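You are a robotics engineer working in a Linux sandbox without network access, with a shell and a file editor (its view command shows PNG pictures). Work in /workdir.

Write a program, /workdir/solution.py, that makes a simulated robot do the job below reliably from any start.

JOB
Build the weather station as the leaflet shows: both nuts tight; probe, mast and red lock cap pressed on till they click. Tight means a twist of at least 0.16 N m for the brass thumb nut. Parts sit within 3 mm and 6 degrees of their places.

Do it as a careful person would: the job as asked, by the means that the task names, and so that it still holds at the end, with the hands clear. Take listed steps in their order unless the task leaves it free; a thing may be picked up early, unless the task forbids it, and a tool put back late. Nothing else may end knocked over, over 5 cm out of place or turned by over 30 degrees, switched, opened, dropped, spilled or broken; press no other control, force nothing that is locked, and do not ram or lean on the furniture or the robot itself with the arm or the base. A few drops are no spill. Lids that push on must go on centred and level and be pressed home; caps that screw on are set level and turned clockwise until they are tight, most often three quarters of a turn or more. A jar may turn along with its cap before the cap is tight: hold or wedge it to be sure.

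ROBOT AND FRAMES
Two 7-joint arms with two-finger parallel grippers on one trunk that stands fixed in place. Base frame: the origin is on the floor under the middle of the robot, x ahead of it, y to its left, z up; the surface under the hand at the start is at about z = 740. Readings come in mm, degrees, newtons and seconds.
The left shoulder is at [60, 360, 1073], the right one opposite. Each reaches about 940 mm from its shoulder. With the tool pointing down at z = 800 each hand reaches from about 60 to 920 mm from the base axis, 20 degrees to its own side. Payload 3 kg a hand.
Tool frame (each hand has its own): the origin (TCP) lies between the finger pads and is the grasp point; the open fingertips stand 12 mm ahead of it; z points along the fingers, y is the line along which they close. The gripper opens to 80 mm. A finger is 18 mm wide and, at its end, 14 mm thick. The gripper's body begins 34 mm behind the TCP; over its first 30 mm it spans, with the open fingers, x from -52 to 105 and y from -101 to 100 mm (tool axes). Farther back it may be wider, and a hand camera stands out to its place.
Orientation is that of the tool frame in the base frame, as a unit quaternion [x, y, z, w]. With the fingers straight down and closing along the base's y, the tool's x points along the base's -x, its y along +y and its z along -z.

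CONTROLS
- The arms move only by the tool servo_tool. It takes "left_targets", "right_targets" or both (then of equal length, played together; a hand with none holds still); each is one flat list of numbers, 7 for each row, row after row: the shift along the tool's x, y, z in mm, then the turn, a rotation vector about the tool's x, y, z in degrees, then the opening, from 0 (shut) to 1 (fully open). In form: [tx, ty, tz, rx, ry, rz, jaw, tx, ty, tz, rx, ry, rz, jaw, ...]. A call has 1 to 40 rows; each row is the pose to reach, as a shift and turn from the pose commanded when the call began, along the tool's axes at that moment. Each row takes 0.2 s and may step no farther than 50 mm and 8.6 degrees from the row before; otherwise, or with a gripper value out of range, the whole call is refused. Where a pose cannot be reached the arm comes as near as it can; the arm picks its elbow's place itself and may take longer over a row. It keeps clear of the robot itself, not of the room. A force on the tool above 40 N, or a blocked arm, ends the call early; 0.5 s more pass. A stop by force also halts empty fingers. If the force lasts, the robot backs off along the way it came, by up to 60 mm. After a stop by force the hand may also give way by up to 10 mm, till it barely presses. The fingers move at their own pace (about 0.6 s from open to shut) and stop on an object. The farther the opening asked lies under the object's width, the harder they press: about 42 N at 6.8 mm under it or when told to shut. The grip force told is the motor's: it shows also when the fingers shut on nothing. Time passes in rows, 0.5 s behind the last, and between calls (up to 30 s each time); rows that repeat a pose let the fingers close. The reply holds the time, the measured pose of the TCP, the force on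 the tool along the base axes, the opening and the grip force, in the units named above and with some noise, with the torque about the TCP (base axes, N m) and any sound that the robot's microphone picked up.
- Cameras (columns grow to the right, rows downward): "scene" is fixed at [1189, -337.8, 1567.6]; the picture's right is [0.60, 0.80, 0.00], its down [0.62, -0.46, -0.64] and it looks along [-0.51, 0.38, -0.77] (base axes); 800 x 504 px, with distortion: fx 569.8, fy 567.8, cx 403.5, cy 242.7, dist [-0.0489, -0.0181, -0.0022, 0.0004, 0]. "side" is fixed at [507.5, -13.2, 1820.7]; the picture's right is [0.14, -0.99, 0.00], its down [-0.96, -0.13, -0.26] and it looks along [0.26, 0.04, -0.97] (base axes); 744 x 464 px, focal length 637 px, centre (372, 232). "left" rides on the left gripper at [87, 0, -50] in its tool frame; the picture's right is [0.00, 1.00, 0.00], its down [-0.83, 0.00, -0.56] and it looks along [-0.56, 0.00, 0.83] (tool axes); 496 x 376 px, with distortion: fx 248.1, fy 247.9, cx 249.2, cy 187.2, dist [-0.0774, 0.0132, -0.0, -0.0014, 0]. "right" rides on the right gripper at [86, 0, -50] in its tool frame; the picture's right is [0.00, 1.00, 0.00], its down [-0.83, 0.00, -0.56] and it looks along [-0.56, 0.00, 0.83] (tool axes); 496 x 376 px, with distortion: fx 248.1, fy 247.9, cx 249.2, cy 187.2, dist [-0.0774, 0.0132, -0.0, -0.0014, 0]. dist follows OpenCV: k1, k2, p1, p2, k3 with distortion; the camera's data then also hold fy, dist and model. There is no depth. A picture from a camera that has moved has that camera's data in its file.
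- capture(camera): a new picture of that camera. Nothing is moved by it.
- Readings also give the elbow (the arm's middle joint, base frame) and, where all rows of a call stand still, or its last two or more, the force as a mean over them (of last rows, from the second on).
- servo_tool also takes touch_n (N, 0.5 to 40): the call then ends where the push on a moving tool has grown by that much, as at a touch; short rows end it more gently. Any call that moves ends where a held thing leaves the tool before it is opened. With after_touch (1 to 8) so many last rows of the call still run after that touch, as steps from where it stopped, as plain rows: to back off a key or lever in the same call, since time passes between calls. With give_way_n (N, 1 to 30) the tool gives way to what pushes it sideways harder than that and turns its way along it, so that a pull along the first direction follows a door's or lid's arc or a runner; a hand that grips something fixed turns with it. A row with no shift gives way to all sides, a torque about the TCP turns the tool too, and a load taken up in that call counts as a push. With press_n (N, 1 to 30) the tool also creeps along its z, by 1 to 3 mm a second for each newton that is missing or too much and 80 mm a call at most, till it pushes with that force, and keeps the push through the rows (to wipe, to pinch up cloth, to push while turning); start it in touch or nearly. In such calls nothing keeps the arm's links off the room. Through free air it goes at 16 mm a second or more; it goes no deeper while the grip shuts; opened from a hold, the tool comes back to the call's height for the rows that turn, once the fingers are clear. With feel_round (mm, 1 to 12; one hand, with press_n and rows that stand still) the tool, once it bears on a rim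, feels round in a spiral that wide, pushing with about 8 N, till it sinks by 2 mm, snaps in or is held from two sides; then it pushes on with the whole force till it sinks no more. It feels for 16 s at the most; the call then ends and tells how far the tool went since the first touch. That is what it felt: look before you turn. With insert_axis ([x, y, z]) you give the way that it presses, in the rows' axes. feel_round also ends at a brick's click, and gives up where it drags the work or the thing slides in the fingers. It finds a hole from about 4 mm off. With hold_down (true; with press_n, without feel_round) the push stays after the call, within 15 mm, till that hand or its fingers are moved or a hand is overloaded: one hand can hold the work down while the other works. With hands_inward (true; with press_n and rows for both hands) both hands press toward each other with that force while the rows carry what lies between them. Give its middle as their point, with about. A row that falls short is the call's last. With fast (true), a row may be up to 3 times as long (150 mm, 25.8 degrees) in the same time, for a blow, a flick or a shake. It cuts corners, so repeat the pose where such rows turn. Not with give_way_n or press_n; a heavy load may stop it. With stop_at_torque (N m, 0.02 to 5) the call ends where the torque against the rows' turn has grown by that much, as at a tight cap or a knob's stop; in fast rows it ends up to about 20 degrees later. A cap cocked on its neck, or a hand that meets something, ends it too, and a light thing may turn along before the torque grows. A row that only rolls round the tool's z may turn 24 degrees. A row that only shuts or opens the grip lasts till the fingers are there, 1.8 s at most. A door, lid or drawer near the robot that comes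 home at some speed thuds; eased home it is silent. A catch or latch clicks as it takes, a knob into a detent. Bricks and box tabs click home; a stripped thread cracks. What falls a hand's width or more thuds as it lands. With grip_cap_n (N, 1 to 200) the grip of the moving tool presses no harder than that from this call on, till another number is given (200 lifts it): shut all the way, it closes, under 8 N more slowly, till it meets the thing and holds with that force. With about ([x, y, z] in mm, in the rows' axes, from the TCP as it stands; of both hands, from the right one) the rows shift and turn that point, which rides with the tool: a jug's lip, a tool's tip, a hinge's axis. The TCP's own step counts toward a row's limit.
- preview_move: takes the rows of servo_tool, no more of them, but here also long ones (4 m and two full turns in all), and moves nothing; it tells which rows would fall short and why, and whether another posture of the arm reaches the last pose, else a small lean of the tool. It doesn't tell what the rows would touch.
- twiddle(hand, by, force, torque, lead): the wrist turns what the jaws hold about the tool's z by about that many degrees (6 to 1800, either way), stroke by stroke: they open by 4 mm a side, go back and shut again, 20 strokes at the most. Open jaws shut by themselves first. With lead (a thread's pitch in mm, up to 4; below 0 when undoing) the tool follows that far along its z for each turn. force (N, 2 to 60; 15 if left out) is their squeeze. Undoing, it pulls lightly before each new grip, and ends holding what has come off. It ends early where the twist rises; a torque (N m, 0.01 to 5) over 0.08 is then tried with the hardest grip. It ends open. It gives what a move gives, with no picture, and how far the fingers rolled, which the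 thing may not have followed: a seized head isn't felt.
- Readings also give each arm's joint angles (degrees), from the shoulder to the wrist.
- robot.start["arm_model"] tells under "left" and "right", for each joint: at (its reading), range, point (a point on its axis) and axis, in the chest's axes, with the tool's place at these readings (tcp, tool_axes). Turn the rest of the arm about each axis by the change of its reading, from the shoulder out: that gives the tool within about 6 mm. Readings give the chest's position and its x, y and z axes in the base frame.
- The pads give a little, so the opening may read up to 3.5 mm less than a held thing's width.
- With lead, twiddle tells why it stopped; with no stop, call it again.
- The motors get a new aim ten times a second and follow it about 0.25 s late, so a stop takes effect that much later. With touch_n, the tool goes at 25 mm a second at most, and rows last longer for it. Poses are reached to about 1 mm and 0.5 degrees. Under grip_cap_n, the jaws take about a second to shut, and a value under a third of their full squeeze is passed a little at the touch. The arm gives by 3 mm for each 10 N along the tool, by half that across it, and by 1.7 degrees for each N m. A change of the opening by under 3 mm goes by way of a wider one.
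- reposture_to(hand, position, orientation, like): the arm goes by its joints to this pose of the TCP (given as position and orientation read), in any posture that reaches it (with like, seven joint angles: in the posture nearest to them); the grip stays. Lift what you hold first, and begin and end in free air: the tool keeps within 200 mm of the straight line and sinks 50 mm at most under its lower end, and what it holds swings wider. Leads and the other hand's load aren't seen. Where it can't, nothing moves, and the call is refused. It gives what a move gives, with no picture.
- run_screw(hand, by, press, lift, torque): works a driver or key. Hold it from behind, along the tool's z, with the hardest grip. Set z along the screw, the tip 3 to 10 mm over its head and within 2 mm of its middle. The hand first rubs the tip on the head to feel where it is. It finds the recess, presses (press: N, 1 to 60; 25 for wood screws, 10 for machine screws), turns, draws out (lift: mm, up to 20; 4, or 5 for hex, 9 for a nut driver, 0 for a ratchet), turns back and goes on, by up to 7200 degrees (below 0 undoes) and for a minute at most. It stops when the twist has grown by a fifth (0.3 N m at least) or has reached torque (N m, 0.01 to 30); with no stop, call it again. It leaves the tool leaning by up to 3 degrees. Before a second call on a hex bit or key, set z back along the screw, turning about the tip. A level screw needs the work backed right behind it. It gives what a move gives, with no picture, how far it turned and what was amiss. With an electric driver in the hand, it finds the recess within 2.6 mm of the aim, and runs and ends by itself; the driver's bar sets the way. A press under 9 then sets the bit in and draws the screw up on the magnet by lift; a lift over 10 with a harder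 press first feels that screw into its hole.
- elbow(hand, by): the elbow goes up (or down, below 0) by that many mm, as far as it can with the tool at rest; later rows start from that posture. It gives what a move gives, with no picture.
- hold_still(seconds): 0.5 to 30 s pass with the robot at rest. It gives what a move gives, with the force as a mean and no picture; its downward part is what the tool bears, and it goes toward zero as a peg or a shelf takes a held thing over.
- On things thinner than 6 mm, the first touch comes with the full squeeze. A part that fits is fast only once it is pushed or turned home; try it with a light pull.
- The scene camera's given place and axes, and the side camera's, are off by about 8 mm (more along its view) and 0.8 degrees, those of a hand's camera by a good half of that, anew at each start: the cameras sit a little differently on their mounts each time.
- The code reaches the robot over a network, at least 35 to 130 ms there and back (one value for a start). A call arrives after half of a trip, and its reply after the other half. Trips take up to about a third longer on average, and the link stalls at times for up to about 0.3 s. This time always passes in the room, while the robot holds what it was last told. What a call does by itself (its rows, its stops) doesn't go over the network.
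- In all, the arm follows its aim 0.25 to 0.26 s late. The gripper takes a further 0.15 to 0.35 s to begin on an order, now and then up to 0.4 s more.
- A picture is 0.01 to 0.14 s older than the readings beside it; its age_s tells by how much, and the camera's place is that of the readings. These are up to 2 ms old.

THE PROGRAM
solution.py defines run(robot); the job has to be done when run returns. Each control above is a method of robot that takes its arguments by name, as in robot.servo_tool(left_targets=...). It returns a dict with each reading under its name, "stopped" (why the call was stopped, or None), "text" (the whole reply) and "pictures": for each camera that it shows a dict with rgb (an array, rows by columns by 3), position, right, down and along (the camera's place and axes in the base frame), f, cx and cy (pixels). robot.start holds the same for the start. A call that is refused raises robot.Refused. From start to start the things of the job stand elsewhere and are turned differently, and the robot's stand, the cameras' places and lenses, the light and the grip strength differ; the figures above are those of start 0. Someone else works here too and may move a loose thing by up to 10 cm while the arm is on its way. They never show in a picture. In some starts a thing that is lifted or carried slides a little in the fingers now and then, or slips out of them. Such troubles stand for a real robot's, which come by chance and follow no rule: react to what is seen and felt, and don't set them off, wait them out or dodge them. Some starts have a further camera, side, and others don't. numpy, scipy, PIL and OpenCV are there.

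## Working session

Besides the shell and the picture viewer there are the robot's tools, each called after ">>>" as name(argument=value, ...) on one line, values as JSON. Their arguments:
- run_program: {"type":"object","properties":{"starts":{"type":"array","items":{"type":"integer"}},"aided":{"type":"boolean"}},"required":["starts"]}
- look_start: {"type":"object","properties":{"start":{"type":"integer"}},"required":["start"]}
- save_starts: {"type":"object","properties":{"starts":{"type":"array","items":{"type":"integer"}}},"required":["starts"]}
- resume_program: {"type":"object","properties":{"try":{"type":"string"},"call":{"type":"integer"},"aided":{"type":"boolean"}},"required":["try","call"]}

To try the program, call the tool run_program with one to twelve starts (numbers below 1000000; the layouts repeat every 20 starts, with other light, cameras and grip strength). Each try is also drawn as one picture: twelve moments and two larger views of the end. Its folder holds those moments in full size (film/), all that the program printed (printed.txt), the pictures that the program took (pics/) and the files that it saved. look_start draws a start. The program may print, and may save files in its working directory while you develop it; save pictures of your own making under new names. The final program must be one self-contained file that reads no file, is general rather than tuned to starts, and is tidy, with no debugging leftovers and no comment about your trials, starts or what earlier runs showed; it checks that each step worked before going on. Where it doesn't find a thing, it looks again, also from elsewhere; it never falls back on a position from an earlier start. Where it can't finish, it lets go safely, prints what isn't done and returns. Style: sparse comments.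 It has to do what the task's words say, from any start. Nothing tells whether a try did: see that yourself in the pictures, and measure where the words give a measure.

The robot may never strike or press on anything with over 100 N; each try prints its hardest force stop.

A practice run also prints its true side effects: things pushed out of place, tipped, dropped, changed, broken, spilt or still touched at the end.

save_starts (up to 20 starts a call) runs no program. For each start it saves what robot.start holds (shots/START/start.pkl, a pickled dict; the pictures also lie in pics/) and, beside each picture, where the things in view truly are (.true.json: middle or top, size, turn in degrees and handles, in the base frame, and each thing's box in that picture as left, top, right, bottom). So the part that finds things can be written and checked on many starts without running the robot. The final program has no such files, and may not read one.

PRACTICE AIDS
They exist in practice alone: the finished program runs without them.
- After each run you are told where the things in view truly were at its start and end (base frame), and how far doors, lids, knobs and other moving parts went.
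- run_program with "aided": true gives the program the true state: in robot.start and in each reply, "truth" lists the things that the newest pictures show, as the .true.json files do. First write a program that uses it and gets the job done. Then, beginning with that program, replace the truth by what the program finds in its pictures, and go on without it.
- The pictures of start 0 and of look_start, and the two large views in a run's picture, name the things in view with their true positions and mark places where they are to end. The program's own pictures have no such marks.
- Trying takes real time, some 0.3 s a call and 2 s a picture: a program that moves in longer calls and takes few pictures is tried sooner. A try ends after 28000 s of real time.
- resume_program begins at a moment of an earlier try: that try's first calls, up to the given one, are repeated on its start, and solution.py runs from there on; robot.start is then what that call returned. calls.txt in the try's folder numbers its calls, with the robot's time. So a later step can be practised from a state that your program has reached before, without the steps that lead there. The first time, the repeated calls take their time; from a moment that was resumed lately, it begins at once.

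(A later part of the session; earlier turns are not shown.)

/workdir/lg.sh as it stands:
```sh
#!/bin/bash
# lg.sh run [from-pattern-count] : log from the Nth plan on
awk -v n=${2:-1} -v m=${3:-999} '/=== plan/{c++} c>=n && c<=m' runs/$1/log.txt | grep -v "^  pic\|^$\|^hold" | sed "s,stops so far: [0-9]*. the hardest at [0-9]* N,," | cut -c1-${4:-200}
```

```bash
cd /workdir; ./lg.sh 019_start7 0 3 220
```

```text
  2.9 r 11  [480.1 -339.8 1019.4] e[0.1 0.2 -0.6] r0.0 F[-0.1 0.3 0.3] Mz0.00 op79.6 el-369
  6.0 l 13  [689.9 109.6 951.1] e[-0.1 -0.4 1.1] r0.0 F[-0.6 -0.5 -0.3] Mz0.01 op80.2 el290
gather roof []
gather plate [((0.77), ([675.5, 213.3, 745. ])), ((0.55), ([765.9, 213.1, 745. ])), ((0.52), ([857. , 213.2, 745. ])), ((0.21), ([721.9,  52.6, 745. ]))]
gather foot [((0.44), ([796. ,  37.4, 745. ]))]
gather hub []
gather cup []
gather cap []
gather bearing []
gather probe [((0.32), ([847.7, -86.6, 759. ]))]
gather mast [((0.22), ([858.9, -94.2, 757. ]))]
gather nut [((0.61), ([675.2,   1.9, 745. ])), ((0.57), ([675.5,  72.7, 745. ])), ((0.28), ([842.5, -82.3, 745. ]))]
  12.2 l 12  [688.9 300.5 951.5] e[-1.1 0.5 1.5] r0.0 F[0.1 0.7 -0.1] Mz-0.01 op80.2 el350
gather roof [((0.74), ([857.5, 377.8, 745. ]))]
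gather plate [((0.82), ([675.9, 378.4, 745. ])), ((0.57), ([766.6, 378.2, 745. ]))]
gather hub []
gather cup []
gather cap []
gather bearing []
gather probe []
gather mast []
  18.9 l 16  [751.7 244.8 848.1] e[0.0 0.1 0.8] r0.2 F[1.1 0.4 -0.4] Mz-0.02 op80.2 el308
  23.3 l 17  [717.7 266.5 836.9] e[-0.9 0.2 -0.2] r0.1 F[0.1 -0.4 0.1] Mz-0.03 op80.2 el369
  27.5 l 17  [758.5 261.1 847.0] e[0.3 0.1 -0.3] r0.2 F[0.1 -0.3 -0.7] Mz0.00 op80.2 el384
calibrated left [-1.52 -5.01 -6.62  0.36  0.64  0.18 -0.33  0.21  0.03] 748.95
  refined plate [665.11 214.92 748.95] 0.67
  refined plate [755.07 214.88 748.95] 0.62
  refined plate [845.12 215.01 748.95] 0.65
  refined foot [785.08  39.99 748.95] 0.59
  refined nut [665.06   5.07 748.95] 0.58
  refined nut [665.28  74.99 748.95] 0.62
  refined roof [845.16 380.11 748.95] 0.74
  refined plate [665.06 379.95 748.95] 0.70
  refined plate [755.06 379.97 748.95] 0.60
  32.7 l 0 elbow=0.35 [758.5 261.5 847.1] e[0.3 0.5 -0.2] r0.3 F[-0.2 -0.3 -0.2] Mz-0.02 op80.2 el366 left hand out of reach, approached as far as the arm can: row 1
  37.7 l 22  [480.7 339.8 1020.4] e[0.7 -0.2 0.4] r0.2 F[-0.4 0.7 -0.1] Mz-0.01 op80.2 el333
  41.5 r 16  [689.8 -61.3 950.0] e[-0.2 -1.3 0.0] r0.0 F[-0.3 -0.8 0.3] Mz0.00 op79.6 el-269
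gather roof []
gather plate [((0.21), ([706.8,  26.5, 749. ])), ((0.17), ([ 625.2, -185.8,  749. ]))]
gather foot [((0.47), ([780.3,  32.4, 749. ]))]
gather hub [((0.51), ([ 748.8, -161.4,  749. ]))]
gather cup [((0.39), ([ 829.4, -257.2,  767. ]))]
gather cap [((0.59), ([ 662.1, -112.2,  749. ]))]
gather bearing [((0.28), ([757.9, -88.9, 755. ]))]
gather probe [((0.48), ([832.8, -89.3, 763. ]))]
gather mast [((0.44), ([ 832.3, -152.6,  761. ]))]
gather nut [((0.66), ([663.2,  -0.5, 749. ])), ((0.65), ([663.9,  68.1, 749. ])), ((0.2), ([882.6, 130.7, 749. ])), ((0.2), ([ 666.6, -259.4,  749. ]))]
  47.8 r 12  [689.3 -250.7 951.2] e[-0.7 -0.7 1.2] r0.0 F[-0.3 0.7 -0.4] Mz-0.01 op79.6 el-332
gather roof []
gather plate [((0.26), ([ 628.1, -314.5,  749. ]))]
gather cup [((0.23), ([ 861.5, -143.9,  767. ]))]
  53.2 r 16  [753.0 -139.8 849.6] e[-1.6 -0.9 -0.3] r0.1 F[-0.7 0.4 -0.7] Mz0.01 op79.6 el-268
  57.4 r 17  [721.3 -159.0 840.2] e[-0.3 0.1 -0.0] r0.1 F[0.1 -0.2 -0.1] Mz-0.02 op79.6 el-312
  61.6 r 17  [758.4 -164.9 866.7] e[-0.0 0.1 0.2] r0.3 F[0.2 -0.4 0.8] Mz-0.01 op79.6 el-339
calibrated right [ 5.3   2.8  -6.03 -0.4  -0.32 -0.52 -0.71  0.26  0.02] 748.95
  refined foot [785.11  39.93 748.95] 0.63
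  refined hub [ 754.87 -160.04  748.95] 0.64
  refined cup [ 840.04 -260.65  766.95] 0.47
  refined cap [ 664.79 -109.85  748.95] 0.71
  refined bearing [759.99 -84.9  754.95] 0.41
  refined probe [840.48 -85.03 762.95] 0.54
  refined mast [ 840.05 -150.25  760.95] 0.42
  refined nut [664.96   5.12 748.95] 0.61
  refined nut [665.12  75.08 748.95] 0.58
gather cup [((0.54), ([ 754.6, -260.5,  767. ])), ((0.46), ([ 669.5, -260.2,  767. ]))]
board [  0.26 -35.13   0.  ] -0.10 0.81
survey [('roof', ([845.2, 380.1, 749. ]), (90.1)), ('cap', ([ 664.8, -109.9,  749. ]), (1.1)), ('plate', ([665.1, 380. , 749. ]), (89.8)), ('plate', ([665.1, 214.9, 749. ]), (90.1)), ('plate', ([845.1, 215. , 749. ]), (9
  71.5 r 0 elbow=-0.34 [758.5 -164.8 866.9] e[0.1 0.2 0.4] r0.3 F[0.2 0.9 -0.1] Mz0.04 op79.6 el-320 right hand out of reach, approached as far as the arm can: row 1
  76.6 r 22  [477.6 -339.7 1020.3] e[-2.4 0.3 0.3] r0.1 F[0.3 0.3 0.9] Mz0.04 op79.6 el-341
  81.5 l 18  [785.1 80.8 919.7] e[0.0 -1.1 -1.3] r0.2 F[-0.3 -0.1 -0.2] Mz-0.01 op29.4 el279
track foot 1 [(0.64), (0.64)] [-0.16 -0.05  0.  ] -0.04
  84.7 l 3 touch=8 [784.6 81.9 867.1] e[-0.3 -0.8 0.3] r0.2 F[-0.2 0.9 -0.1] Mz0.01 op29.4 el278
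  86.3 l 3  [784.6 81.9 867.2] e[-0.3 -0.8 0.4] r0.2 F[-0.9 0.2 0.2] Mz0.01 op5.7 el278
  87.6 l 3  [783.8 82.6 871.3] e[-1.1 -0.1 -5.5] r1.0 F[0.4 -0.3 -11.8] Mz-0.01 op6.3 el272
  89.1 l 4  [754.6 82.5 876.1] e[-0.3 -0.2 -0.7] r0.3 F[-0.2 -0.5 -12.5] Mz-0.03 op6.4 el294
  90.9 l 6  [755.9 84.1 869.5] e[1.0 1.4 2.7] r0.1 F[1.3 2.9 -8.0] Mz0.02 op5.9 el290
  92.9 l 3  [755.7 84.2 869.7] e[0.8 1.5 2.9] r0.2 F[0.0 -0.3 -0.2] Mz0.01 op30.3 el290
  94.7 l 6  [755.0 83.3 921.5] e[0.1 0.6 -0.3] r0.2 F[-0.3 1.0 0.5] Mz0.03 op30.3 el292
track foot 1 [(0.29), (0.61)] [1.75 4.32 0.  ] -0.41
=== plan probe [840.48 -85.03 762.95]
direct right lean 38 lift 0 yaw -15 90 release 0 cost 34.99
  108.0 l 0 elbow=0.28 [754.9 83.2 921.5] e[-0.0 0.5 -0.3] r0.2 F[-0.6 -0.2 0.3] Mz0.03 op30.3 el263 left hand out of reach, approached as far as the arm can: row 1
  112.3 l 18  [481.5 341.9 1019.4] e[1.5 1.9 -0.6] r0.2 F[-0.3 1.0 -0.2] Mz0.00 op30.3 el369
  117.6 r 20  [835.9 -84.0 847.8] e[-0.5 -0.4 0.8] r0.2 F[-0.3 -0.8 -1.0] Mz0.00 op31.7 el-257
track probe 1 [(0.77), (0.77)] [ 0.26 -0.41  0.  ] 0.00
  120.3 r 3 touch=8 [835.8 -83.4 801.1] e[-1.3 0.3 -0.3] r0.2 F[0.5 0.3 -0.6] Mz0.04 op31.7 el-250
  121.3 r 2  [837.3 -83.6 802.3] e[-0.5 0.6 0.2] r0.2 F[-0.2 0.5 0.1] Mz-0.04 op31.7 el-247
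  122.9 r 3  [837.2 -83.6 802.1] e[-0.6 0.6 0.0] r0.2 F[-0.4 0.0 0.4] Mz-0.03 op13.9 el-247
  124.3 r 4  [837.4 -83.7 831.6] e[-0.4 0.5 -0.5] r0.2 F[-0.4 0.5 -0.1] Mz-0.04 op13.9 el-252
  128.7 r 18  [752.7 44.0 850.6] e[-0.1 -0.2 0.5] r0.4 F[-0.5 -0.8 -0.4] Mz0.01 op13.9 el-225
check_hold [(0.61), (0.58), (0.52)] [ 0.37 -0.26 -1.01] [ 0.18  0.32 -0.15]
track foot 1 [(0.71), (0.7)] [-0.52  0.29  0.  ] 0.00
  130.2 r 3  [753.6 44.0 830.3] e[0.6 -0.8 0.1] r0.3 F[-0.5 0.4 -0.5] Mz-0.01 op13.9 el-216
  131.2 r 2  [753.0 44.6 830.2] e[0.5 -0.7 0.0] r0.3 F[0.1 -0.5 -0.8] Mz0.00 op13.9 el-215
height 14.70 off [ 0.12 -0.19] False
  132.3 r 4 touch=4 [752.7 45.4 826.9] e[0.2 0.1 11.9] r0.3 F[0.5 0.7 -0.4] Mz0.03 op13.9 el-215 #3: TOUCH
height 11.40 off [-0.18  0.69] False
  136.0 r 5 press=20 feel_=3 [752.6 44.4 816.0] e[0.1 -0.9 -11.0] r0.5 F[0.7 0.9 0.7] Mz-0.01 op13.9 el-211 went: [0.3, -0.6, -5.5] heard: snap #5: SANK
height 0.50 off [-0.04 -0.35] True
  137.6 r 3  [752.6 44.4 816.0] e[0.0 0.0 0.0] r0.2 F[-0.2 -0.1 0.0] Mz0.03 op22.0 el-211
  139.4 r 6  [753.3 44.8 865.8] e[0.7 0.4 -0.2] r0.2 F[0.2 -0.2 0.1] Mz-0.01 op22.0 el-220
track foot 2 [(0.65), (0.65)] [-0.07 -0.15  0.  ] -0.00
placed probe 0.64 [-0.18  0.25 28.1 ] 0.20 105.00
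=== plan plate [755.07 214.88 748.95]
direct left lean 0 lift 0 yaw 180 0 release 54 cost 7.61
  144.7 r 21  [477.6 -336.4 1019.5] e[-2.4 3.6 -0.5] r0.4 F[0.5 -0.5 0.3] Mz0.02 op22.0 el-343
  150.3 l 23  [755.3 215.2 807.2] e[0.2 0.3 -1.8] r0.2 F[0.3 -0.6 -0.1] Mz0.00 op73.7 el310
track plate 1 [(0.69), (0.69)] [-0.23 -0.17  0.  ] 0.02
  153.0 l 3 touch=8 [756.2 215.6 762.4] e[1.5 1.1 -2.8] r0.3 F[0.0 0.1 -0.2] Mz0.00 op73.7 el310
  154.0 l 2  [755.5 214.7 764.5] e[1.9 0.9 -1.9] r0.3 F[0.2 0.3 -0.5] Mz0.02 op73.7 el309
  156.1 l 3  [755.0 215.2 764.4] e[1.4 1.4 -2.0] r0.3 F[0.2 0.0 0.5] Mz0.04 op56.8 el309
  157.4 l 4  [754.6 215.6 794.6] e[1.0 1.8 -1.8] r0.3 F[0.0 0.2 -0.7] Mz-0.01 op56.8 el306
  161.5 l 17  [757.2 45.3 924.4] e[1.1 0.5 -1.0] r0.4 F[0.4 0.3 -1.3] Mz-0.02 op56.8 el247
check_hold [(0.64), (0.61), (0.58)] [-0.09 -0.09 -0.01] [-0.   -0.02 -0.15]
track foot 2 [(0.5), (0.5)] [ 0.55 -0.53  0.  ] 0.00
  163.3 l 3  [757.8 44.9 905.9] e[1.8 0.8 -1.2] r0.3 F[-0.6 0.4 0.3] Mz0.04 op56.8 el247
  164.2 l 2  [756.1 44.8 905.7] e[0.9 1.1 -1.4] r0.3 F[-0.8 -0.1 -0.2] Mz0.00 op56.8 el244
  165.2 l 2  [757.0 44.0 905.5] e[1.3 0.7 -1.6] r0.3 F[0.3 0.0 0.0] Mz0.00 op56.8 el244
height 111.10 off [ 0.16 -0.38] False
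  168.2 l 12 touch=4 [755.8 45.5 847.1] e[0.1 2.2 -2.4] r0.3 F[-0.4 0.3 0.6] Mz0.02 op56.8 el240
height 52.70 off [-1.04  1.12] False
  169.8 l 3  [755.8 45.5 847.3] e[0.1 2.2 -2.2] r0.3 F[-0.1 -0.2 0.1] Mz-0.02 op64.9 el242
  171.6 l 6  [756.9 44.1 897.7] e[1.2 0.8 -1.8] r0.3 F[-0.2 0.0 0.0] Mz0.00 op64.9 el246
track foot 3 [(0.52), (0.52)] [-0.29  0.56  0.  ] -0.13
placed plate 0.73 [-0.57 -0.53 30.31] 0.20 -180.00
=== plan plate [845.12 215.01 748.95]
direct left lean 0 lift 0 yaw 180 0 release 36 cost 38.37
  175.6 l 14  [846.4 215.4 807.4] e[1.3 0.4 -1.6] r0.4 F[-0.2 -0.1 -0.1] Mz0.02 op73.9 el306
track plate 1 [(0.73), (0.73)] [-0.43 -0.06  0.  ] 0.02
  178.3 l 3 touch=8 [844.8 215.5 763.8] e[1.0 0.8 -1.2] r0.4 F[0.1 -0.1 0.2] Mz0.00 op73.9 el305
  180.4 l 3  [844.9 215.6 763.7] e[1.1 0.9 -1.3] r0.4 F[0.7 0.2 -0.5] Mz0.03 op56.9 el305
  181.8 l 4  [845.1 216.0 793.7] e[1.3 1.3 -1.3] r0.4 F[0.3 -0.1 -1.3] Mz0.02 op56.9 el305
  186.1 l 18  [755.3 46.1 921.6] e[-1.1 1.0 -3.1] r0.3 F[-0.5 0.0 -0.5] Mz0.00 op56.9 el251
check_hold [(0.61), (0.58), (0.3)] [-0.09 -0.1  -0.11] [-0.04 -0.05 -0.18]
track foot 3 [(0.58), (0.59)] [-0.14 -0.33  0.  ] 0.00
  187.9 l 3  [756.4 45.4 905.3] e[-0.7 1.3 -2.5] r0.3 F[0.6 0.3 -0.8] Mz-0.02 op56.9 el248
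  188.8 l 2  [756.9 44.9 905.6] e[-0.2 1.3 -2.2] r0.3 F[-0.1 0.2 -0.5] Mz0.00 op56.9 el247
  189.8 l 2  [756.9 45.0 905.6] e[0.2 1.4 -2.2] r0.3 F[0.3 -0.1 -0.7] Mz0.01 op56.9 el247
  190.8 l 2  [756.9 45.0 905.7] e[0.7 1.6 -2.1] r0.3 F[0.9 -0.1 -0.8] Mz-0.03 op56.9 el247
  191.8 l 2  [756.1 44.3 905.4] e[0.3 1.0 -2.4] r0.3 F[0.5 -0.1 -0.1] Mz0.02 op56.9 el245
height 94.80 off [-0.31 -0.51] False
  192.9 l 12 touch=4 [755.9 43.8 901.7] e[0.1 0.5 53.2] r0.3 F[0.1 -0.1 -0.7] Mz0.01 op56.9 el244 #3: TOUCH
height 91.10 off [-0.51 -1.01] False
  201.4 l 5 press=8 feel_=3 [756.5 44.9 841.3] e[0.7 1.6 -60.5] r2.0 F[-1.0 0.3 0.0] Mz0.06 op56.9 el244 went: [0.4, 0.7, -49.9] #5: SANK
height 30.70 off [ 0.15 -0.4 ] False
  203.0 l 3  [756.5 44.9 841.3] e[0.0 0.0 0.0] r0.0 F[-0.2 -0.3 -0.7] Mz-0.01 op65.0 el248
  204.8 l 6  [757.1 45.4 891.5] e[0.6 0.5 0.2] r0.0 F[-0.2 0.1 0.0] Mz0.00 op65.0 el250
track foot 4 [(0.54), (0.54)] [0.41 0.13 0.  ] -0.04
placed plate 0.66 [ 0.02 -0.03 47.3 ] 0.10 179.60
```

View /workdir/runs/019_start7/film.png

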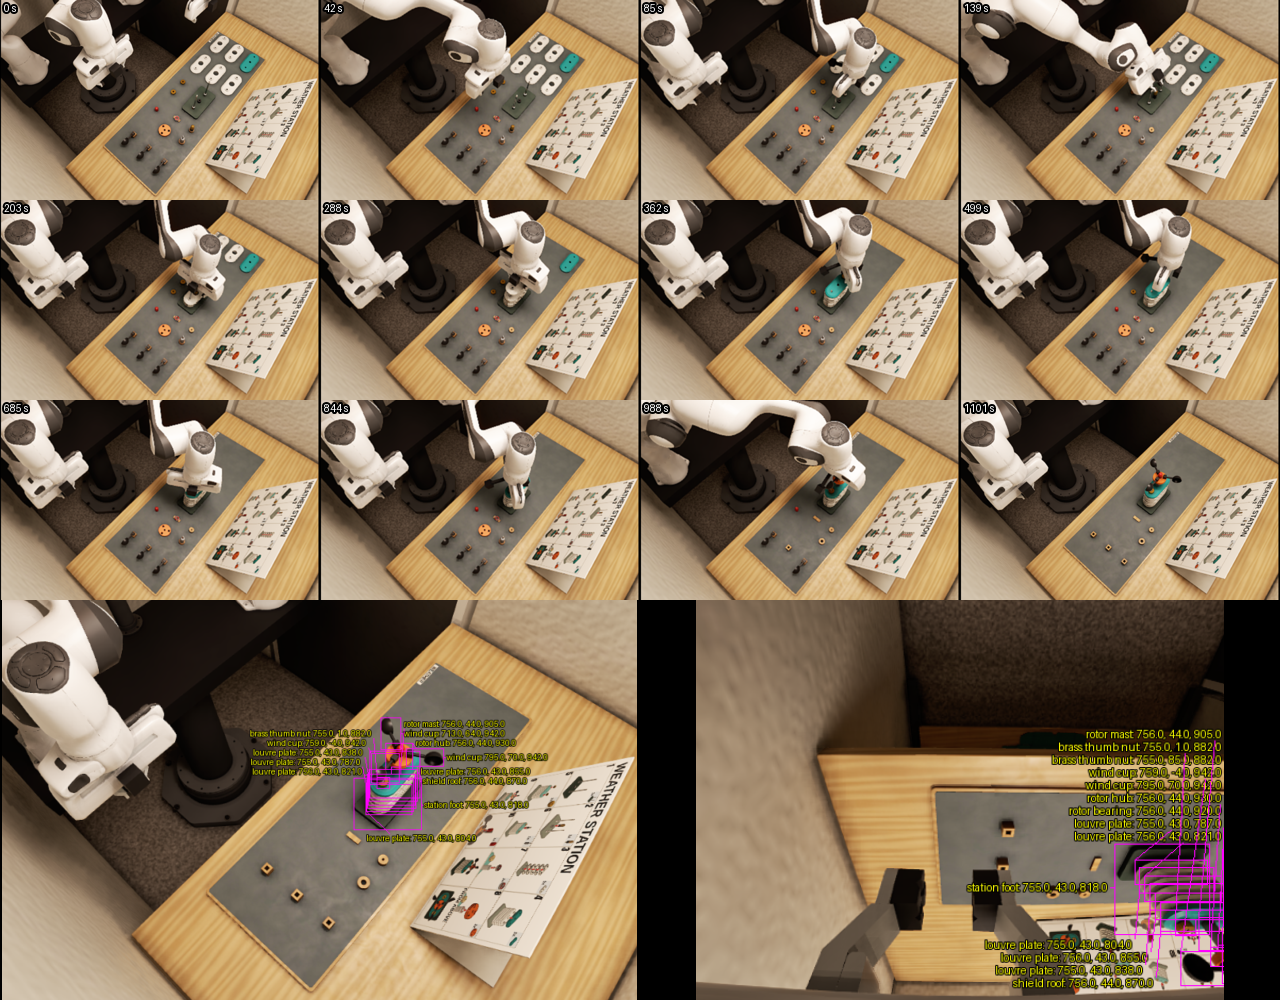

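```bash
cd /workdir; ./lg.sh 019_start7 8 8 200 | awk 'NR<40 || /stroke|tight/ || NR>100'
```

```text
=== plan nut [665.28  74.99 748.95]
direct left lean 0 lift 0 yaw 0 60 release 0 cost 3.03
  342.3 l 22  [667.2 74.3 810.0] e[1.9 -0.7 1.0] r0.4 F[0.6 0.8 -0.2] Mz0.01 op38.6 el242
track nut 1 [(0.51), (0.51)] [-0.22 -0.1   0.  ] 0.00
  345.1 l 3 touch=8 [664.1 74.6 761.6] e[0.4 -0.8 -1.6] r0.4 F[-0.3 0.5 0.2] Mz0.01 op38.6 el229
  346.1 l 2  [665.1 75.4 764.4] e[0.6 -0.2 -0.7] r0.4 F[0.5 0.8 0.5] Mz0.01 op38.6 el234
  347.6 l 3  [665.1 75.4 764.2] e[0.6 -0.2 -0.9] r0.4 F[-0.4 0.6 0.1] Mz0.01 op22.4 el234
  349.0 l 4  [664.1 76.2 794.8] e[-0.4 0.6 -0.3] r0.4 F[0.7 -0.2 -0.2] Mz0.01 op22.4 el238
  352.9 l 16  [757.0 85.4 924.9] e[-0.2 -2.3 -0.3] r0.1 F[0.8 -0.4 -0.7] Mz-0.01 op22.4 el261
check_hold [(0.52), (0.49), (0.5)] [-0.69 -0.07  0.57] [ 0.03  0.27 -0.01]
track foot 8 [0, (0.53)] [-0.29 -1.82  0.  ] -0.05
  355.1 l 3  [756.4 87.5 906.4] e[-0.1 -0.5 -0.6] r0.2 F[-0.7 0.4 -0.2] Mz0.01 op22.4 el260
  356.1 l 2  [756.3 86.0 907.2] e[-0.1 -1.1 0.2] r0.2 F[1.0 -0.4 -0.4] Mz-0.01 op22.4 el259
height 9.40 off [-0.07 -0.34] False
  357.5 l 2 touch=4 [756.5 86.4 897.2] e[0.1 -0.7 0.1] r0.2 F[-0.8 0.5 -0.2] Mz-0.02 op22.2 el259 #2: TOUCH
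height -0.60 off [0.13 0.06] False
  359.1 l 3  [756.5 86.4 897.2] e[0.1 -0.7 0.1] r0.2 F[-0.1 0.1 0.6] Mz-0.02 op29.3 el259
  362.0 l 12  [757.3 86.6 896.5] e[0.4 0.6 -0.6] r0.1 F[0.0 -0.3 0.7] Mz-0.02 op29.3 el233
  363.0 l 2  [757.3 86.4 897.0] e[0.7 0.9 -0.3] r0.4 F[1.1 -0.5 0.6] Mz0.02 op29.3 el232
  364.0 l 2  [756.6 85.0 897.7] e[0.4 -0.2 0.4] r0.4 F[0.0 0.2 -0.1] Mz-0.01 op29.3 el230
  365.0 l 2  [757.6 85.7 897.6] e[1.2 -0.3 0.3] r0.4 F[-0.4 1.2 0.4] Mz0.00 op29.3 el233
  365.9 l 2  [756.1 86.1 897.5] e[0.2 -0.1 0.2] r0.4 F[0.4 -0.1 -0.2] Mz-0.01 op29.3 el232
  366.9 l 2  [756.7 86.6 897.8] e[0.2 0.5 0.5] r0.4 F[0.7 0.2 -0.5] Mz-0.01 op29.3 el234
  368.7 l 3  [756.7 86.6 897.8] e[0.2 0.5 0.5] r0.4 F[-0.1 -0.5 -0.6] Mz0.00 op22.4 el234
  370.3 l 5 stop_=0.1 [756.7 85.8 897.2] e[0.2 -0.3 -0.1] r0.1 F[-0.4 -1.0 0.4] Mz0.00 op22.4 el269
  371.9 l 5 stop_=0.1 [756.3 85.9 897.1] e[-0.2 -0.2 -0.2] r0.3 F[-2.7 1.3 -0.5] Mz0.00 op22.1 el302
  372.6 l 1 stop_=0.1 [756.7 86.2 897.2] e[0.2 0.1 -0.1] r0.3 F[-3.0 0.4 0.5] Mz-0.01 op22.1 el312
  373.7 l 0  [756.7 86.2 897.2] e[0.2 0.1 -0.1] r0.4 F[-4.1 1.6 0.4] Mz-0.02 op22.1 el312
stroke 0 239.36 True
  375.1 l 3  [757.2 86.1 897.8] e[0.7 -0.0 0.5] r0.2 F[0.3 0.2 0.9] Mz-0.02 op30.3 el312
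  376.7 l 5  [757.3 86.0 898.2] e[0.8 -0.1 0.9] r0.7 F[-0.5 0.3 0.7] Mz-0.01 op30.3 el274
  378.2 l 5  [757.8 86.6 898.1] e[1.3 0.5 0.8] r0.5 F[0.1 0.0 0.3] Mz-0.02 op30.3 el234
  379.2 l 2  [756.7 85.9 896.5] e[0.7 0.3 0.7] r0.1 F[0.6 -0.4 0.5] Mz0.00 op30.3 el232
  381.0 l 3  [756.4 86.2 896.5] e[0.4 0.6 0.7] r0.1 F[-0.1 -0.1 0.2] Mz-0.02 op22.3 el232
  382.6 l 5 stop_=0.1 [756.4 86.6 895.9] e[0.4 1.0 0.1] r0.5 F[0.3 0.6 -0.3] Mz0.03 op22.3 el272
  384.1 l 5 stop_=0.1 [756.7 86.4 895.6] e[0.7 0.8 -0.2] r0.6 F[-3.2 1.8 0.3] Mz0.01 op22.3 el306
  385.0 l 1 stop_=0.1 [756.7 86.3 895.6] e[0.7 0.7 -0.2] r0.4 F[-0.4 1.9 0.4] Mz0.01 op22.3 el312
  386.1 l 0  [756.7 86.3 895.6] e[0.7 0.7 -0.2] r0.6 F[-1.2 2.9 0.4] Mz0.03 op22.3 el312
stroke 1 239.43 True
stroke 2 239.25 True
stroke 3 239.32 True
stroke 4 239.16 True
stroke 5 239.58 True
stroke 6 239.26 True
  463.8 l 5  [756.1 85.8 892.8] e[-0.1 -0.1 0.5] r0.1 F[-0.3 -0.5 -0.4] Mz0.01 op29.9 el274
  465.3 l 5  [755.9 85.8 892.8] e[-0.3 -0.1 0.5] r0.3 F[-0.3 0.5 0.3] Mz-0.03 op29.9 el231
  466.4 l 2  [756.9 86.7 891.5] e[-0.2 0.6 -0.4] r0.4 F[0.6 0.0 0.5] Mz0.03 op29.9 el234
  467.4 l 2  [757.5 86.1 891.5] e[0.5 0.6 -0.4] r0.4 F[0.2 0.7 0.2] Mz0.03 op29.9 el232
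  468.3 l 2  [756.5 85.3 891.6] e[-0.0 -0.1 -0.3] r0.4 F[-0.1 0.2 0.7] Mz-0.03 op29.9 el231
  469.3 l 2  [757.3 85.8 891.5] e[0.5 -0.1 -0.4] r0.4 F[-0.6 -0.6 0.5] Mz0.04 op29.9 el233
  470.9 l 3  [756.6 86.2 892.4] e[-0.2 0.3 0.5] r0.4 F[-0.5 0.8 -0.8] Mz-0.01 op22.4 el237
  472.6 l 5 stop_=0.1 [756.9 86.0 892.1] e[0.1 0.1 0.2] r0.4 F[-0.9 0.0 -1.1] Mz0.00 op22.3 el271
  474.1 l 5 stop_=0.1 [757.1 86.1 892.0] e[0.3 0.2 0.1] r0.5 F[-3.3 1.9 0.0] Mz-0.03 op22.3 el308
  474.9 l 1 stop_=0.1 [757.1 86.3 892.0] e[0.3 0.4 0.1] r0.7 F[-4.5 0.3 1.1] Mz-0.02 op22.3 el314
  476.0 l 0  [757.1 86.4 892.0] e[0.3 0.5 0.1] r0.7 F[-4.1 -0.2 0.8] Mz-0.03 op22.3 el314
stroke 7 239.58 True
  478.0 l 3  [757.1 86.4 892.0] e[0.3 0.5 0.1] r0.4 F[-0.1 -0.1 0.3] Mz-0.01 op30.0 el314
  479.7 l 5  [757.3 86.0 892.3] e[0.5 0.1 0.4] r0.3 F[-0.2 0.3 0.2] Mz0.02 op30.0 el276
  481.3 l 5  [757.8 85.8 892.2] e[1.0 -0.1 0.3] r0.4 F[-0.5 0.1 0.0] Mz-0.01 op30.0 el233
  482.2 l 2  [756.1 85.8 892.4] e[-0.1 -0.3 0.9] r0.2 F[0.1 -0.1 0.1] Mz-0.01 op30.0 el233
  483.2 l 2  [756.6 86.1 892.4] e[-0.2 -0.1 0.9] r0.2 F[0.7 -0.7 0.0] Mz-0.01 op30.0 el236
  484.8 l 3  [756.2 85.9 892.2] e[-0.6 -0.3 0.7] r0.1 F[-0.2 0.8 0.6] Mz0.01 op22.5 el236
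  486.4 l 5 stop_=0.1 [756.6 86.6 891.8] e[-0.2 0.4 0.3] r0.5 F[-2.7 2.8 0.1] Mz-0.04 op22.5 el274
  487.9 l 5 stop_=0.1 [756.9 86.4 891.5] e[0.1 0.2 0.0] r0.6 F[-2.3 4.0 -1.3] Mz0.07 op22.5 el307
  488.8 l 1 stop_=0.1 [756.9 86.4 891.5] e[0.1 0.2 0.0] r0.4 F[-0.8 1.3 -0.2] Mz0.03 op22.5 el316
  489.9 l 0  [756.9 86.4 891.5] e[0.1 0.2 0.0] r0.3 F[0.1 0.2 0.8] Mz0.00 op22.5 el316
stroke 8 239.27 True
  491.3 l 3  [756.9 86.4 891.5] e[0.1 0.2 0.0] r0.3 F[-0.5 0.1 -0.5] Mz0.02 op30.5 el316
  492.8 l 5  [757.4 86.1 891.4] e[0.6 -0.1 -0.1] r0.5 F[-0.4 0.5 -1.0] Mz-0.01 op30.5 el277
  494.4 l 5  [756.7 86.9 891.4] e[-0.1 0.7 -0.1] r0.4 F[-0.5 0.5 0.4] Mz0.00 op30.5 el246
  495.2 l 1  [757.4 86.4 891.1] e[0.6 0.2 -0.4] r0.5 F[1.1 0.4 0.4] Mz-0.02 op30.5 el234
  496.1 l 2  [756.9 86.1 891.2] e[0.4 0.3 -0.0] r0.1 F[0.9 0.6 -0.1] Mz-0.02 op30.5 el234
  497.9 l 3  [756.7 86.2 891.2] e[0.2 0.4 -0.0] r0.1 F[0.0 -0.1 0.0] Mz-0.04 op21.9 el234
  499.2 l 5 stop_=0.1 [756.5 86.3 891.1] e[0.0 0.5 -0.1] r68.3 F[0.2 0.9 -0.8] Mz0.06 op22.3 el249 #3: the torque grew by the amount asked
  500.2 l 0  [756.5 86.3 891.1] e[0.0 0.0 0.0] r0.1 F[0.3 -0.2 -0.7] Mz0.03 op22.3 el249
stroke 9 40.32 False
  501.4 l 3  [756.5 86.3 891.1] e[0.0 0.0 0.0] r0.1 F[0.2 -0.1 -0.1] Mz0.04 op22.1 el249
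  502.5 l 11 stop_=0.1 [756.5 86.3 891.1] e[0.0 0.0 0.0] r18.0 F[0.0 0.5 -0.1] Mz-0.06 op22.1 el250 #3: the torque grew by the amount asked
  503.6 l 0  [756.5 86.3 891.1] e[0.0 0.0 0.0] r0.0 F[-1.0 0.8 0.5] Mz-0.04 op22.1 el250
tight 0.10 42.28
  504.6 l 11 stop_=0.1 [756.5 86.3 891.1] e[0.0 0.0 0.0] r19.0 F[0.1 0.3 0.1] Mz-0.03 op22.1 el254 #3: the torque grew by the amount asked
  505.6 l 0  [756.5 86.3 891.1] e[0.0 0.0 0.0] r0.0 F[0.6 0.7 1.2] Mz-0.06 op22.1 el254
tight 0.10 43.32
  506.6 l 11 stop_=0.1 [756.5 86.3 891.1] e[0.0 0.0 0.0] r19.2 F[-1.1 0.3 0.4] Mz-0.04 op22.1 el254 #2: the torque grew by the amount asked
  507.6 l 0  [756.5 86.3 891.1] e[0.0 0.0 0.0] r0.1 F[-0.1 -0.9 -0.2] Mz-0.04 op22.1 el254
tight 0.10 44.02
  509.2 l 3  [756.5 86.3 891.1] e[0.0 0.0 0.0] r0.1 F[0.2 -1.1 0.0] Mz-0.01 op29.9 el254
  510.2 l 2  [756.9 87.5 891.4] e[0.4 1.2 0.3] r0.7 F[0.1 0.5 0.8] Mz-0.02 op29.9 el236
  511.2 l 2  [756.8 85.7 890.4] e[0.2 0.6 -0.2] r0.4 F[0.0 -0.8 0.4] Mz0.00 op29.9 el233
  513.0 l 3  [756.5 85.9 890.4] e[-0.1 0.8 -0.2] r0.4 F[-3.2 2.1 1.3] Mz0.01 op22.2 el233
  513.8 l 5 stop_=0.1 [756.6 85.8 890.1] e[0.0 0.7 -0.5] r104.6 F[0.9 -1.3 0.8] Mz0.01 op22.2 el239 #2: the torque grew by the amount asked
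  514.9 l 0  [756.6 85.8 890.1] e[0.0 0.0 0.0] r0.2 F[-1.0 -0.2 0.3] Mz0.04 op22.1 el239
stroke 10 4.10 False
  516.1 l 3  [756.6 85.8 890.1] e[0.0 0.0 0.0] r0.2 F[0.0 1.1 0.0] Mz-0.04 op22.0 el239
  519.0 l 11 stop_=0.1 [756.0 85.5 890.1] e[-0.6 -0.3 0.0] r11.2 F[-0.6 -0.1 -0.3] Mz-0.07 op22.0 el240 #6: the torque grew by the amount asked
  520.0 l 0  [756.0 85.5 890.1] e[0.0 0.0 0.0] r0.1 F[0.2 0.9 0.2] Mz-0.01 op22.0 el240
tight 0.10 12.60
  521.1 l 11 stop_=0.1 [755.9 85.5 890.1] e[-0.1 0.0 0.0] r18.2 F[0.0 -0.8 -0.4] Mz-0.08 op22.0 el240 #3: the torque grew by the amount asked
  522.2 l 0  [755.9 85.5 890.1] e[0.0 0.0 0.0] r0.0 F[-0.3 0.4 -0.4] Mz-0.01 op22.0 el240
tight 0.10 14.55
  523.3 l 11 stop_=0.1 [755.9 85.5 890.1] e[0.0 0.0 0.0] r18.1 F[0.1 0.2 0.2] Mz-0.05 op22.0 el242 #3: the torque grew by the amount asked
  524.3 l 0  [755.9 85.5 890.1] e[0.0 0.0 0.0] r0.0 F[-1.3 -0.8 0.3] Mz-0.05 op22.0 el242
tight 0.10 16.48
  525.9 l 3  [755.9 85.5 890.1] e[0.0 0.0 0.0] r0.0 F[0.2 -0.1 0.1] Mz-0.01 op30.1 el242
  526.7 l 1  [756.0 85.8 890.2] e[0.1 0.3 0.1] r0.3 F[-0.2 -0.4 0.3] Mz-0.02 op30.1 el236
  527.6 l 2  [756.5 86.0 891.3] e[-0.3 0.2 0.5] r0.2 F[0.0 0.1 -0.1] Mz0.01 op30.1 el236
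  529.4 l 3  [756.6 85.9 891.3] e[-0.2 0.1 0.5] r0.2 F[0.1 -0.9 0.2] Mz0.00 op22.4 el236
  530.5 l 5 stop_=0.1 [756.8 86.3 891.1] e[-0.0 0.5 0.3] r84.6 F[0.4 0.3 -0.9] Mz0.06 op22.3 el246 #3: the torque grew by the amount asked
  531.6 l 0  [756.8 86.3 891.1] e[0.0 0.0 0.0] r0.1 F[-0.6 0.3 0.2] Mz0.03 op22.2 el246
stroke 11 24.09 False
  532.7 l 3  [756.8 86.3 891.1] e[0.0 0.0 0.0] r0.1 F[-0.8 -0.2 0.3] Mz0.02 op22.0 el246
  533.7 l 11 stop_=0.1 [756.8 86.3 891.1] e[0.0 0.0 0.0] r18.9 F[0.0 -0.2 0.0] Mz0.03 op22.0 el246 #2: the torque grew by the amount asked
  534.8 l 0  [756.8 86.3 891.1] e[0.0 0.0 0.0] r0.0 F[0.4 -0.6 -0.3] Mz0.00 op22.0 el246
tight 0.10 25.01
  535.6 l 11 stop_=0.1 [756.8 86.3 891.1] e[0.0 0.0 0.0] r19.3 F[0.6 -0.4 0.0] Mz-0.05 op22.0 el246 #2: the torque grew by the amount asked
  536.7 l 0  [756.8 86.3 891.1] e[0.0 0.0 0.0] r0.1 F[-1.0 -0.6 0.7] Mz-0.01 op22.0 el246
tight 0.10 25.59
  537.7 l 11 stop_=0.1 [756.7 86.3 891.1] e[-0.1 0.0 0.0] r18.9 F[-0.3 0.7 -0.2] Mz-0.07 op21.8 el244 #3: the torque grew by the amount asked
  538.8 l 0  [756.7 86.3 891.1] e[0.0 0.0 0.0] r0.1 F[-0.8 0.5 0.7] Mz-0.04 op21.8 el244
tight 0.10 26.71
  540.2 l 3  [756.7 86.3 891.1] e[0.0 0.0 0.0] r0.0 F[0.3 0.6 0.0] Mz-0.04 op29.9 el244
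  541.2 l 2  [756.2 86.1 891.1] e[-0.5 -0.2 0.0] r0.7 F[0.0 0.5 0.2] Mz0.00 op29.9 el235
  542.1 l 2  [757.3 86.1 889.7] e[0.1 -0.0 -1.1] r0.4 F[1.1 0.5 0.1] Mz0.01 op29.9 el235
  543.9 l 3  [756.9 86.4 890.0] e[-0.3 0.3 -0.8] r0.4 F[-0.3 0.0 -0.2] Mz0.00 op22.1 el240
  544.8 l 5 stop_=0.1 [757.0 86.5 889.9] e[-0.2 0.4 -0.9] r106.2 F[-0.3 1.9 -0.5] Mz0.11 op22.2 el236 #2: the torque grew by the amount asked
  545.8 l 0  [757.0 86.4 889.9] e[0.0 -0.1 0.0] r0.3 F[-0.9 2.1 -0.4] Mz0.01 op22.1 el236
stroke 12 2.73 False
  547.0 l 3  [756.9 86.4 889.9] e[-0.1 -0.1 0.0] r0.2 F[-0.8 1.2 1.4] Mz0.02 op21.7 el236
  547.9 l 11 stop_=0.1 [756.9 86.4 889.9] e[-0.1 -0.1 0.0] r19.0 F[0.7 0.5 -0.5] Mz0.06 op22.2 el236 #2: the torque grew by the amount asked
  549.0 l 0  [756.9 86.4 889.9] e[0.0 0.0 0.0] r0.0 F[1.2 0.8 -0.6] Mz0.02 op22.2 el236
tight 0.10 3.49
  549.9 l 11 stop_=0.1 [756.9 86.4 889.9] e[0.0 0.0 0.0] r19.3 F[-1.5 0.5 1.0] Mz-0.04 op22.2 el236 #2: the torque grew by the amount asked
  551.0 l 0  [756.8 86.4 889.9] e[-0.1 0.0 0.0] r0.0 F[0.2 0.3 -0.9] Mz-0.05 op22.2 el236
tight 0.10 4.15
  551.9 l 11 stop_=0.1 [756.8 86.3 889.9] e[-0.1 -0.1 0.0] r19.3 F[0.1 -0.2 -0.7] Mz-0.09 op22.2 el241 #2: the torque grew by the amount asked
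  553.0 l 0  [756.8 86.4 889.9] e[0.0 0.1 0.0] r0.0 F[-0.2 -0.7 0.2] Mz-0.01 op22.2 el241
tight 0.10 4.87
  554.6 l 3  [756.8 86.4 889.9] e[0.0 0.1 0.0] r0.0 F[0.7 -0.1 -0.4] Mz0.04 op30.0 el241
  555.4 l 1  [756.9 86.5 890.1] e[0.1 0.2 0.2] r0.2 F[0.3 0.4 -0.6] Mz0.06 op30.0 el237
  556.3 l 2  [757.0 85.7 890.2] e[0.2 -0.1 -0.4] r0.2 F[-0.2 0.1 -0.3] Mz0.04 op30.0 el238
  558.1 l 3  [756.8 86.1 890.2] e[-0.0 0.3 -0.4] r0.2 F[0.2 1.2 0.1] Mz0.03 op22.1 el236
  559.0 l 5 stop_=0.1 [756.6 86.1 890.2] e[-0.2 0.3 -0.4] r101.9 F[0.9 1.9 -0.4] Mz0.07 op22.2 el240 #2: the torque grew by the amount asked
  560.1 l 0  [756.6 86.1 890.2] e[0.0 0.0 0.0] r0.1 F[0.1 1.3 0.5] Mz0.09 op22.2 el240
stroke 13 6.85 False
  561.2 l 3  [756.6 86.1 890.2] e[0.0 0.0 0.0] r0.1 F[-0.9 1.4 1.1] Mz0.00 op22.1 el240
  562.1 l 11 stop_=0.1 [756.6 86.0 890.2] e[0.0 -0.1 0.0] r19.5 F[-0.8 0.8 0.4] Mz-0.06 op22.1 el241 #2: the torque grew by the amount asked
  563.2 l 0  [756.6 86.0 890.2] e[0.0 0.0 0.0] r0.2 F[0.1 -0.3 0.0] Mz-0.05 op22.1 el239
tight 0.10 7.10
  564.1 l 11 stop_=0.1 [756.6 86.1 890.2] e[0.0 0.1 0.0] r19.4 F[0.5 -0.1 0.6] Mz-0.03 op22.1 el239 #2: the torque grew by the amount asked
  565.2 l 0  [756.6 86.1 890.2] e[0.0 0.0 0.0] r0.1 F[-0.3 0.3 0.5] Mz-0.02 op22.1 el239
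tight 0.10 7.72
  566.1 l 11 stop_=0.1 [756.6 86.1 890.2] e[0.0 0.0 0.0] r19.6 F[0.2 0.5 0.5] Mz0.00 op22.1 el239 #2: the torque grew by the amount asked
  567.2 l 0  [756.6 86.1 890.2] e[0.0 0.0 0.0] r0.1 F[-0.7 0.1 0.1] Mz0.00 op22.1 el239
tight 0.10 8.23
  568.8 l 3  [756.6 86.1 890.2] e[0.0 0.0 0.0] r0.1 F[-0.3 0.4 0.8] Mz0.02 op29.8 el240
  569.5 l 1  [756.7 86.2 890.4] e[0.1 0.1 0.2] r0.1 F[0.4 -0.4 -0.3] Mz0.02 op29.8 el237
  570.5 l 2  [756.7 86.3 890.3] e[-0.1 0.4 -0.3] r0.2 F[-0.5 -0.1 -0.3] Mz0.04 op29.8 el237
  572.1 l 3  [756.7 86.2 890.4] e[-0.1 0.3 -0.2] r0.2 F[-0.1 -0.1 0.2] Mz-0.03 op22.1 el237
  573.0 l 5 stop_=0.1 [757.0 86.6 890.3] e[0.2 0.7 -0.3] r96.7 F[2.3 0.5 0.2] Mz0.04 op22.4 el243 #2: the torque grew by the amount asked
  574.1 l 0  [757.0 86.6 890.3] e[0.0 0.0 0.0] r0.2 F[2.9 0.9 0.4] Mz0.00 op22.3 el242
stroke 14 12.18 False
  575.3 l 3  [756.9 86.5 890.3] e[-0.1 -0.1 0.0] r0.2 F[3.0 1.7 0.4] Mz0.00 op22.0 el241
  576.6 l 11 stop_=0.1 [756.6 86.3 890.3] e[-0.4 -0.3 0.0] r15.9 F[0.8 1.5 0.1] Mz-0.02 op22.0 el243 #3: the torque grew by the amount asked
  577.6 l 0  [756.6 86.3 890.3] e[0.0 0.0 0.0] r0.0 F[0.2 -0.1 -0.4] Mz-0.07 op22.0 el243
tight 0.10 16.02
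  578.6 l 11 stop_=0.1 [756.6 86.3 890.3] e[0.0 0.0 0.0] r19.2 F[0.5 0.8 -0.6] Mz0.02 op22.0 el243 #3: the torque grew by the amount asked
  579.7 l 0  [756.6 86.3 890.3] e[0.0 0.0 0.0] r0.0 F[0.1 0.5 0.3] Mz0.05 op22.0 el243
tight 0.10 16.88
  582.1 l 11 stop_=0.1 [756.8 86.5 890.3] e[0.2 0.2 0.0] r12.9 F[-0.6 -0.2 0.3] Mz-0.01 op22.0 el247 #5: the torque grew by the amount asked
  583.1 l 0  [756.8 86.5 890.3] e[0.0 0.0 0.0] r0.0 F[0.9 -0.5 0.6] Mz-0.03 op22.0 el244
tight 0.10 23.95
  584.7 l 3  [756.8 86.5 890.3] e[0.0 0.0 0.0] r0.0 F[-0.4 -0.1 0.1] Mz0.00 op29.7 el246
  585.7 l 2  [756.3 85.6 889.7] e[-0.5 -0.9 -0.6] r0.3 F[0.0 0.2 -0.6] Mz-0.01 op29.7 el235
  586.8 l 2  [756.3 85.9 890.7] e[-0.9 -0.7 -0.4] r0.2 F[-1.2 0.4 0.0] Mz-0.01 op29.7 el238
  587.8 l 2  [757.2 86.8 890.5] e[-0.5 0.1 -0.6] r0.2 F[-0.1 -0.4 -0.2] Mz-0.01 op29.7 el240
  588.7 l 2  [756.3 86.0 890.8] e[-1.1 -0.0 -0.3] r0.2 F[0.3 -0.1 0.1] Mz0.02 op29.7 el238
  589.7 l 2  [757.2 85.2 890.6] e[-0.7 -0.8 -0.5] r0.2 F[0.1 0.4 0.7] Mz-0.02 op29.7 el238
  590.7 l 2  [756.4 85.9 890.6] e[-1.2 -0.7 -0.5] r0.2 F[0.7 -0.6 -0.7] Mz-0.01 op29.7 el236
  592.5 l 3  [756.7 86.1 890.6] e[-0.9 -0.5 -0.5] r0.2 F[-1.5 -0.7 -0.4] Mz-0.02 op22.3 el240
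  593.3 l 5 stop_=0.1 [756.8 86.3 890.6] e[-0.8 -0.3 -0.5] r104.6 F[0.8 -0.3 0.3] Mz0.03 op22.3 el240 #2: the torque grew by the amount asked
  594.4 l 0  [756.8 86.3 890.6] e[0.0 0.0 0.0] r0.3 F[0.6 0.9 -0.5] Mz0.01 op22.3 el239
stroke 15 4.31 False
  595.6 l 3  [756.8 86.3 890.6] e[0.0 0.0 0.0] r0.4 F[-1.4 -0.5 0.6] Mz0.03 op21.9 el239
  598.2 l 11 stop_=0.1 [756.4 86.0 890.5] e[-0.4 -0.3 -0.1] r11.8 F[-0.1 0.6 -0.4] Mz0.01 op22.2 el241 #5: the torque grew by the amount asked
  599.3 l 0  [756.4 86.0 890.5] e[0.0 0.0 0.0] r0.0 F[0.2 0.7 -0.2] Mz0.01 op22.2 el241
tight 0.10 12.21
  600.4 l 11 stop_=0.1 [756.2 85.9 890.5] e[-0.2 -0.1 0.0] r18.2 F[-1.1 -0.2 -0.9] Mz-0.04 op22.2 el246 #3: the torque grew by the amount asked
  601.4 l 0  [756.3 85.9 890.5] e[0.1 0.0 0.0] r0.0 F[-0.1 0.1 0.9] Mz-0.04 op22.2 el246
tight 0.10 14.02
  602.5 l 11 stop_=0.1 [756.2 86.0 890.5] e[0.0 0.1 0.0] r18.2 F[0.1 0.9 -0.4] Mz-0.04 op22.2 el245 #3: the torque grew by the amount asked
  603.5 l 0  [756.2 86.0 890.5] e[0.0 0.0 0.0] r0.1 F[0.5 -0.5 0.0] Mz-0.01 op22.2 el245
tight 0.10 15.72
  605.3 l 3  [756.2 85.9 890.5] e[0.0 -0.1 0.0] r0.1 F[0.6 0.0 0.4] Mz0.02 op30.2 el245
  606.5 l 3  [756.2 85.9 890.5] e[0.0 -0.1 0.0] r0.1 F[0.0 -0.3 -0.2] Mz0.00 op30.2 el245
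  608.3 l 6  [756.4 85.7 940.6] e[0.2 -0.3 0.1] r0.1 F[-0.3 -0.5 0.3] Mz-0.03 op30.2 el247
track foot 9 [(0.45), (0.45)] [0.38 0.26 0.  ] 0.26
placed nut 0.61 [-41.92  -0.25 127.2 ] 0.20 60.00
```

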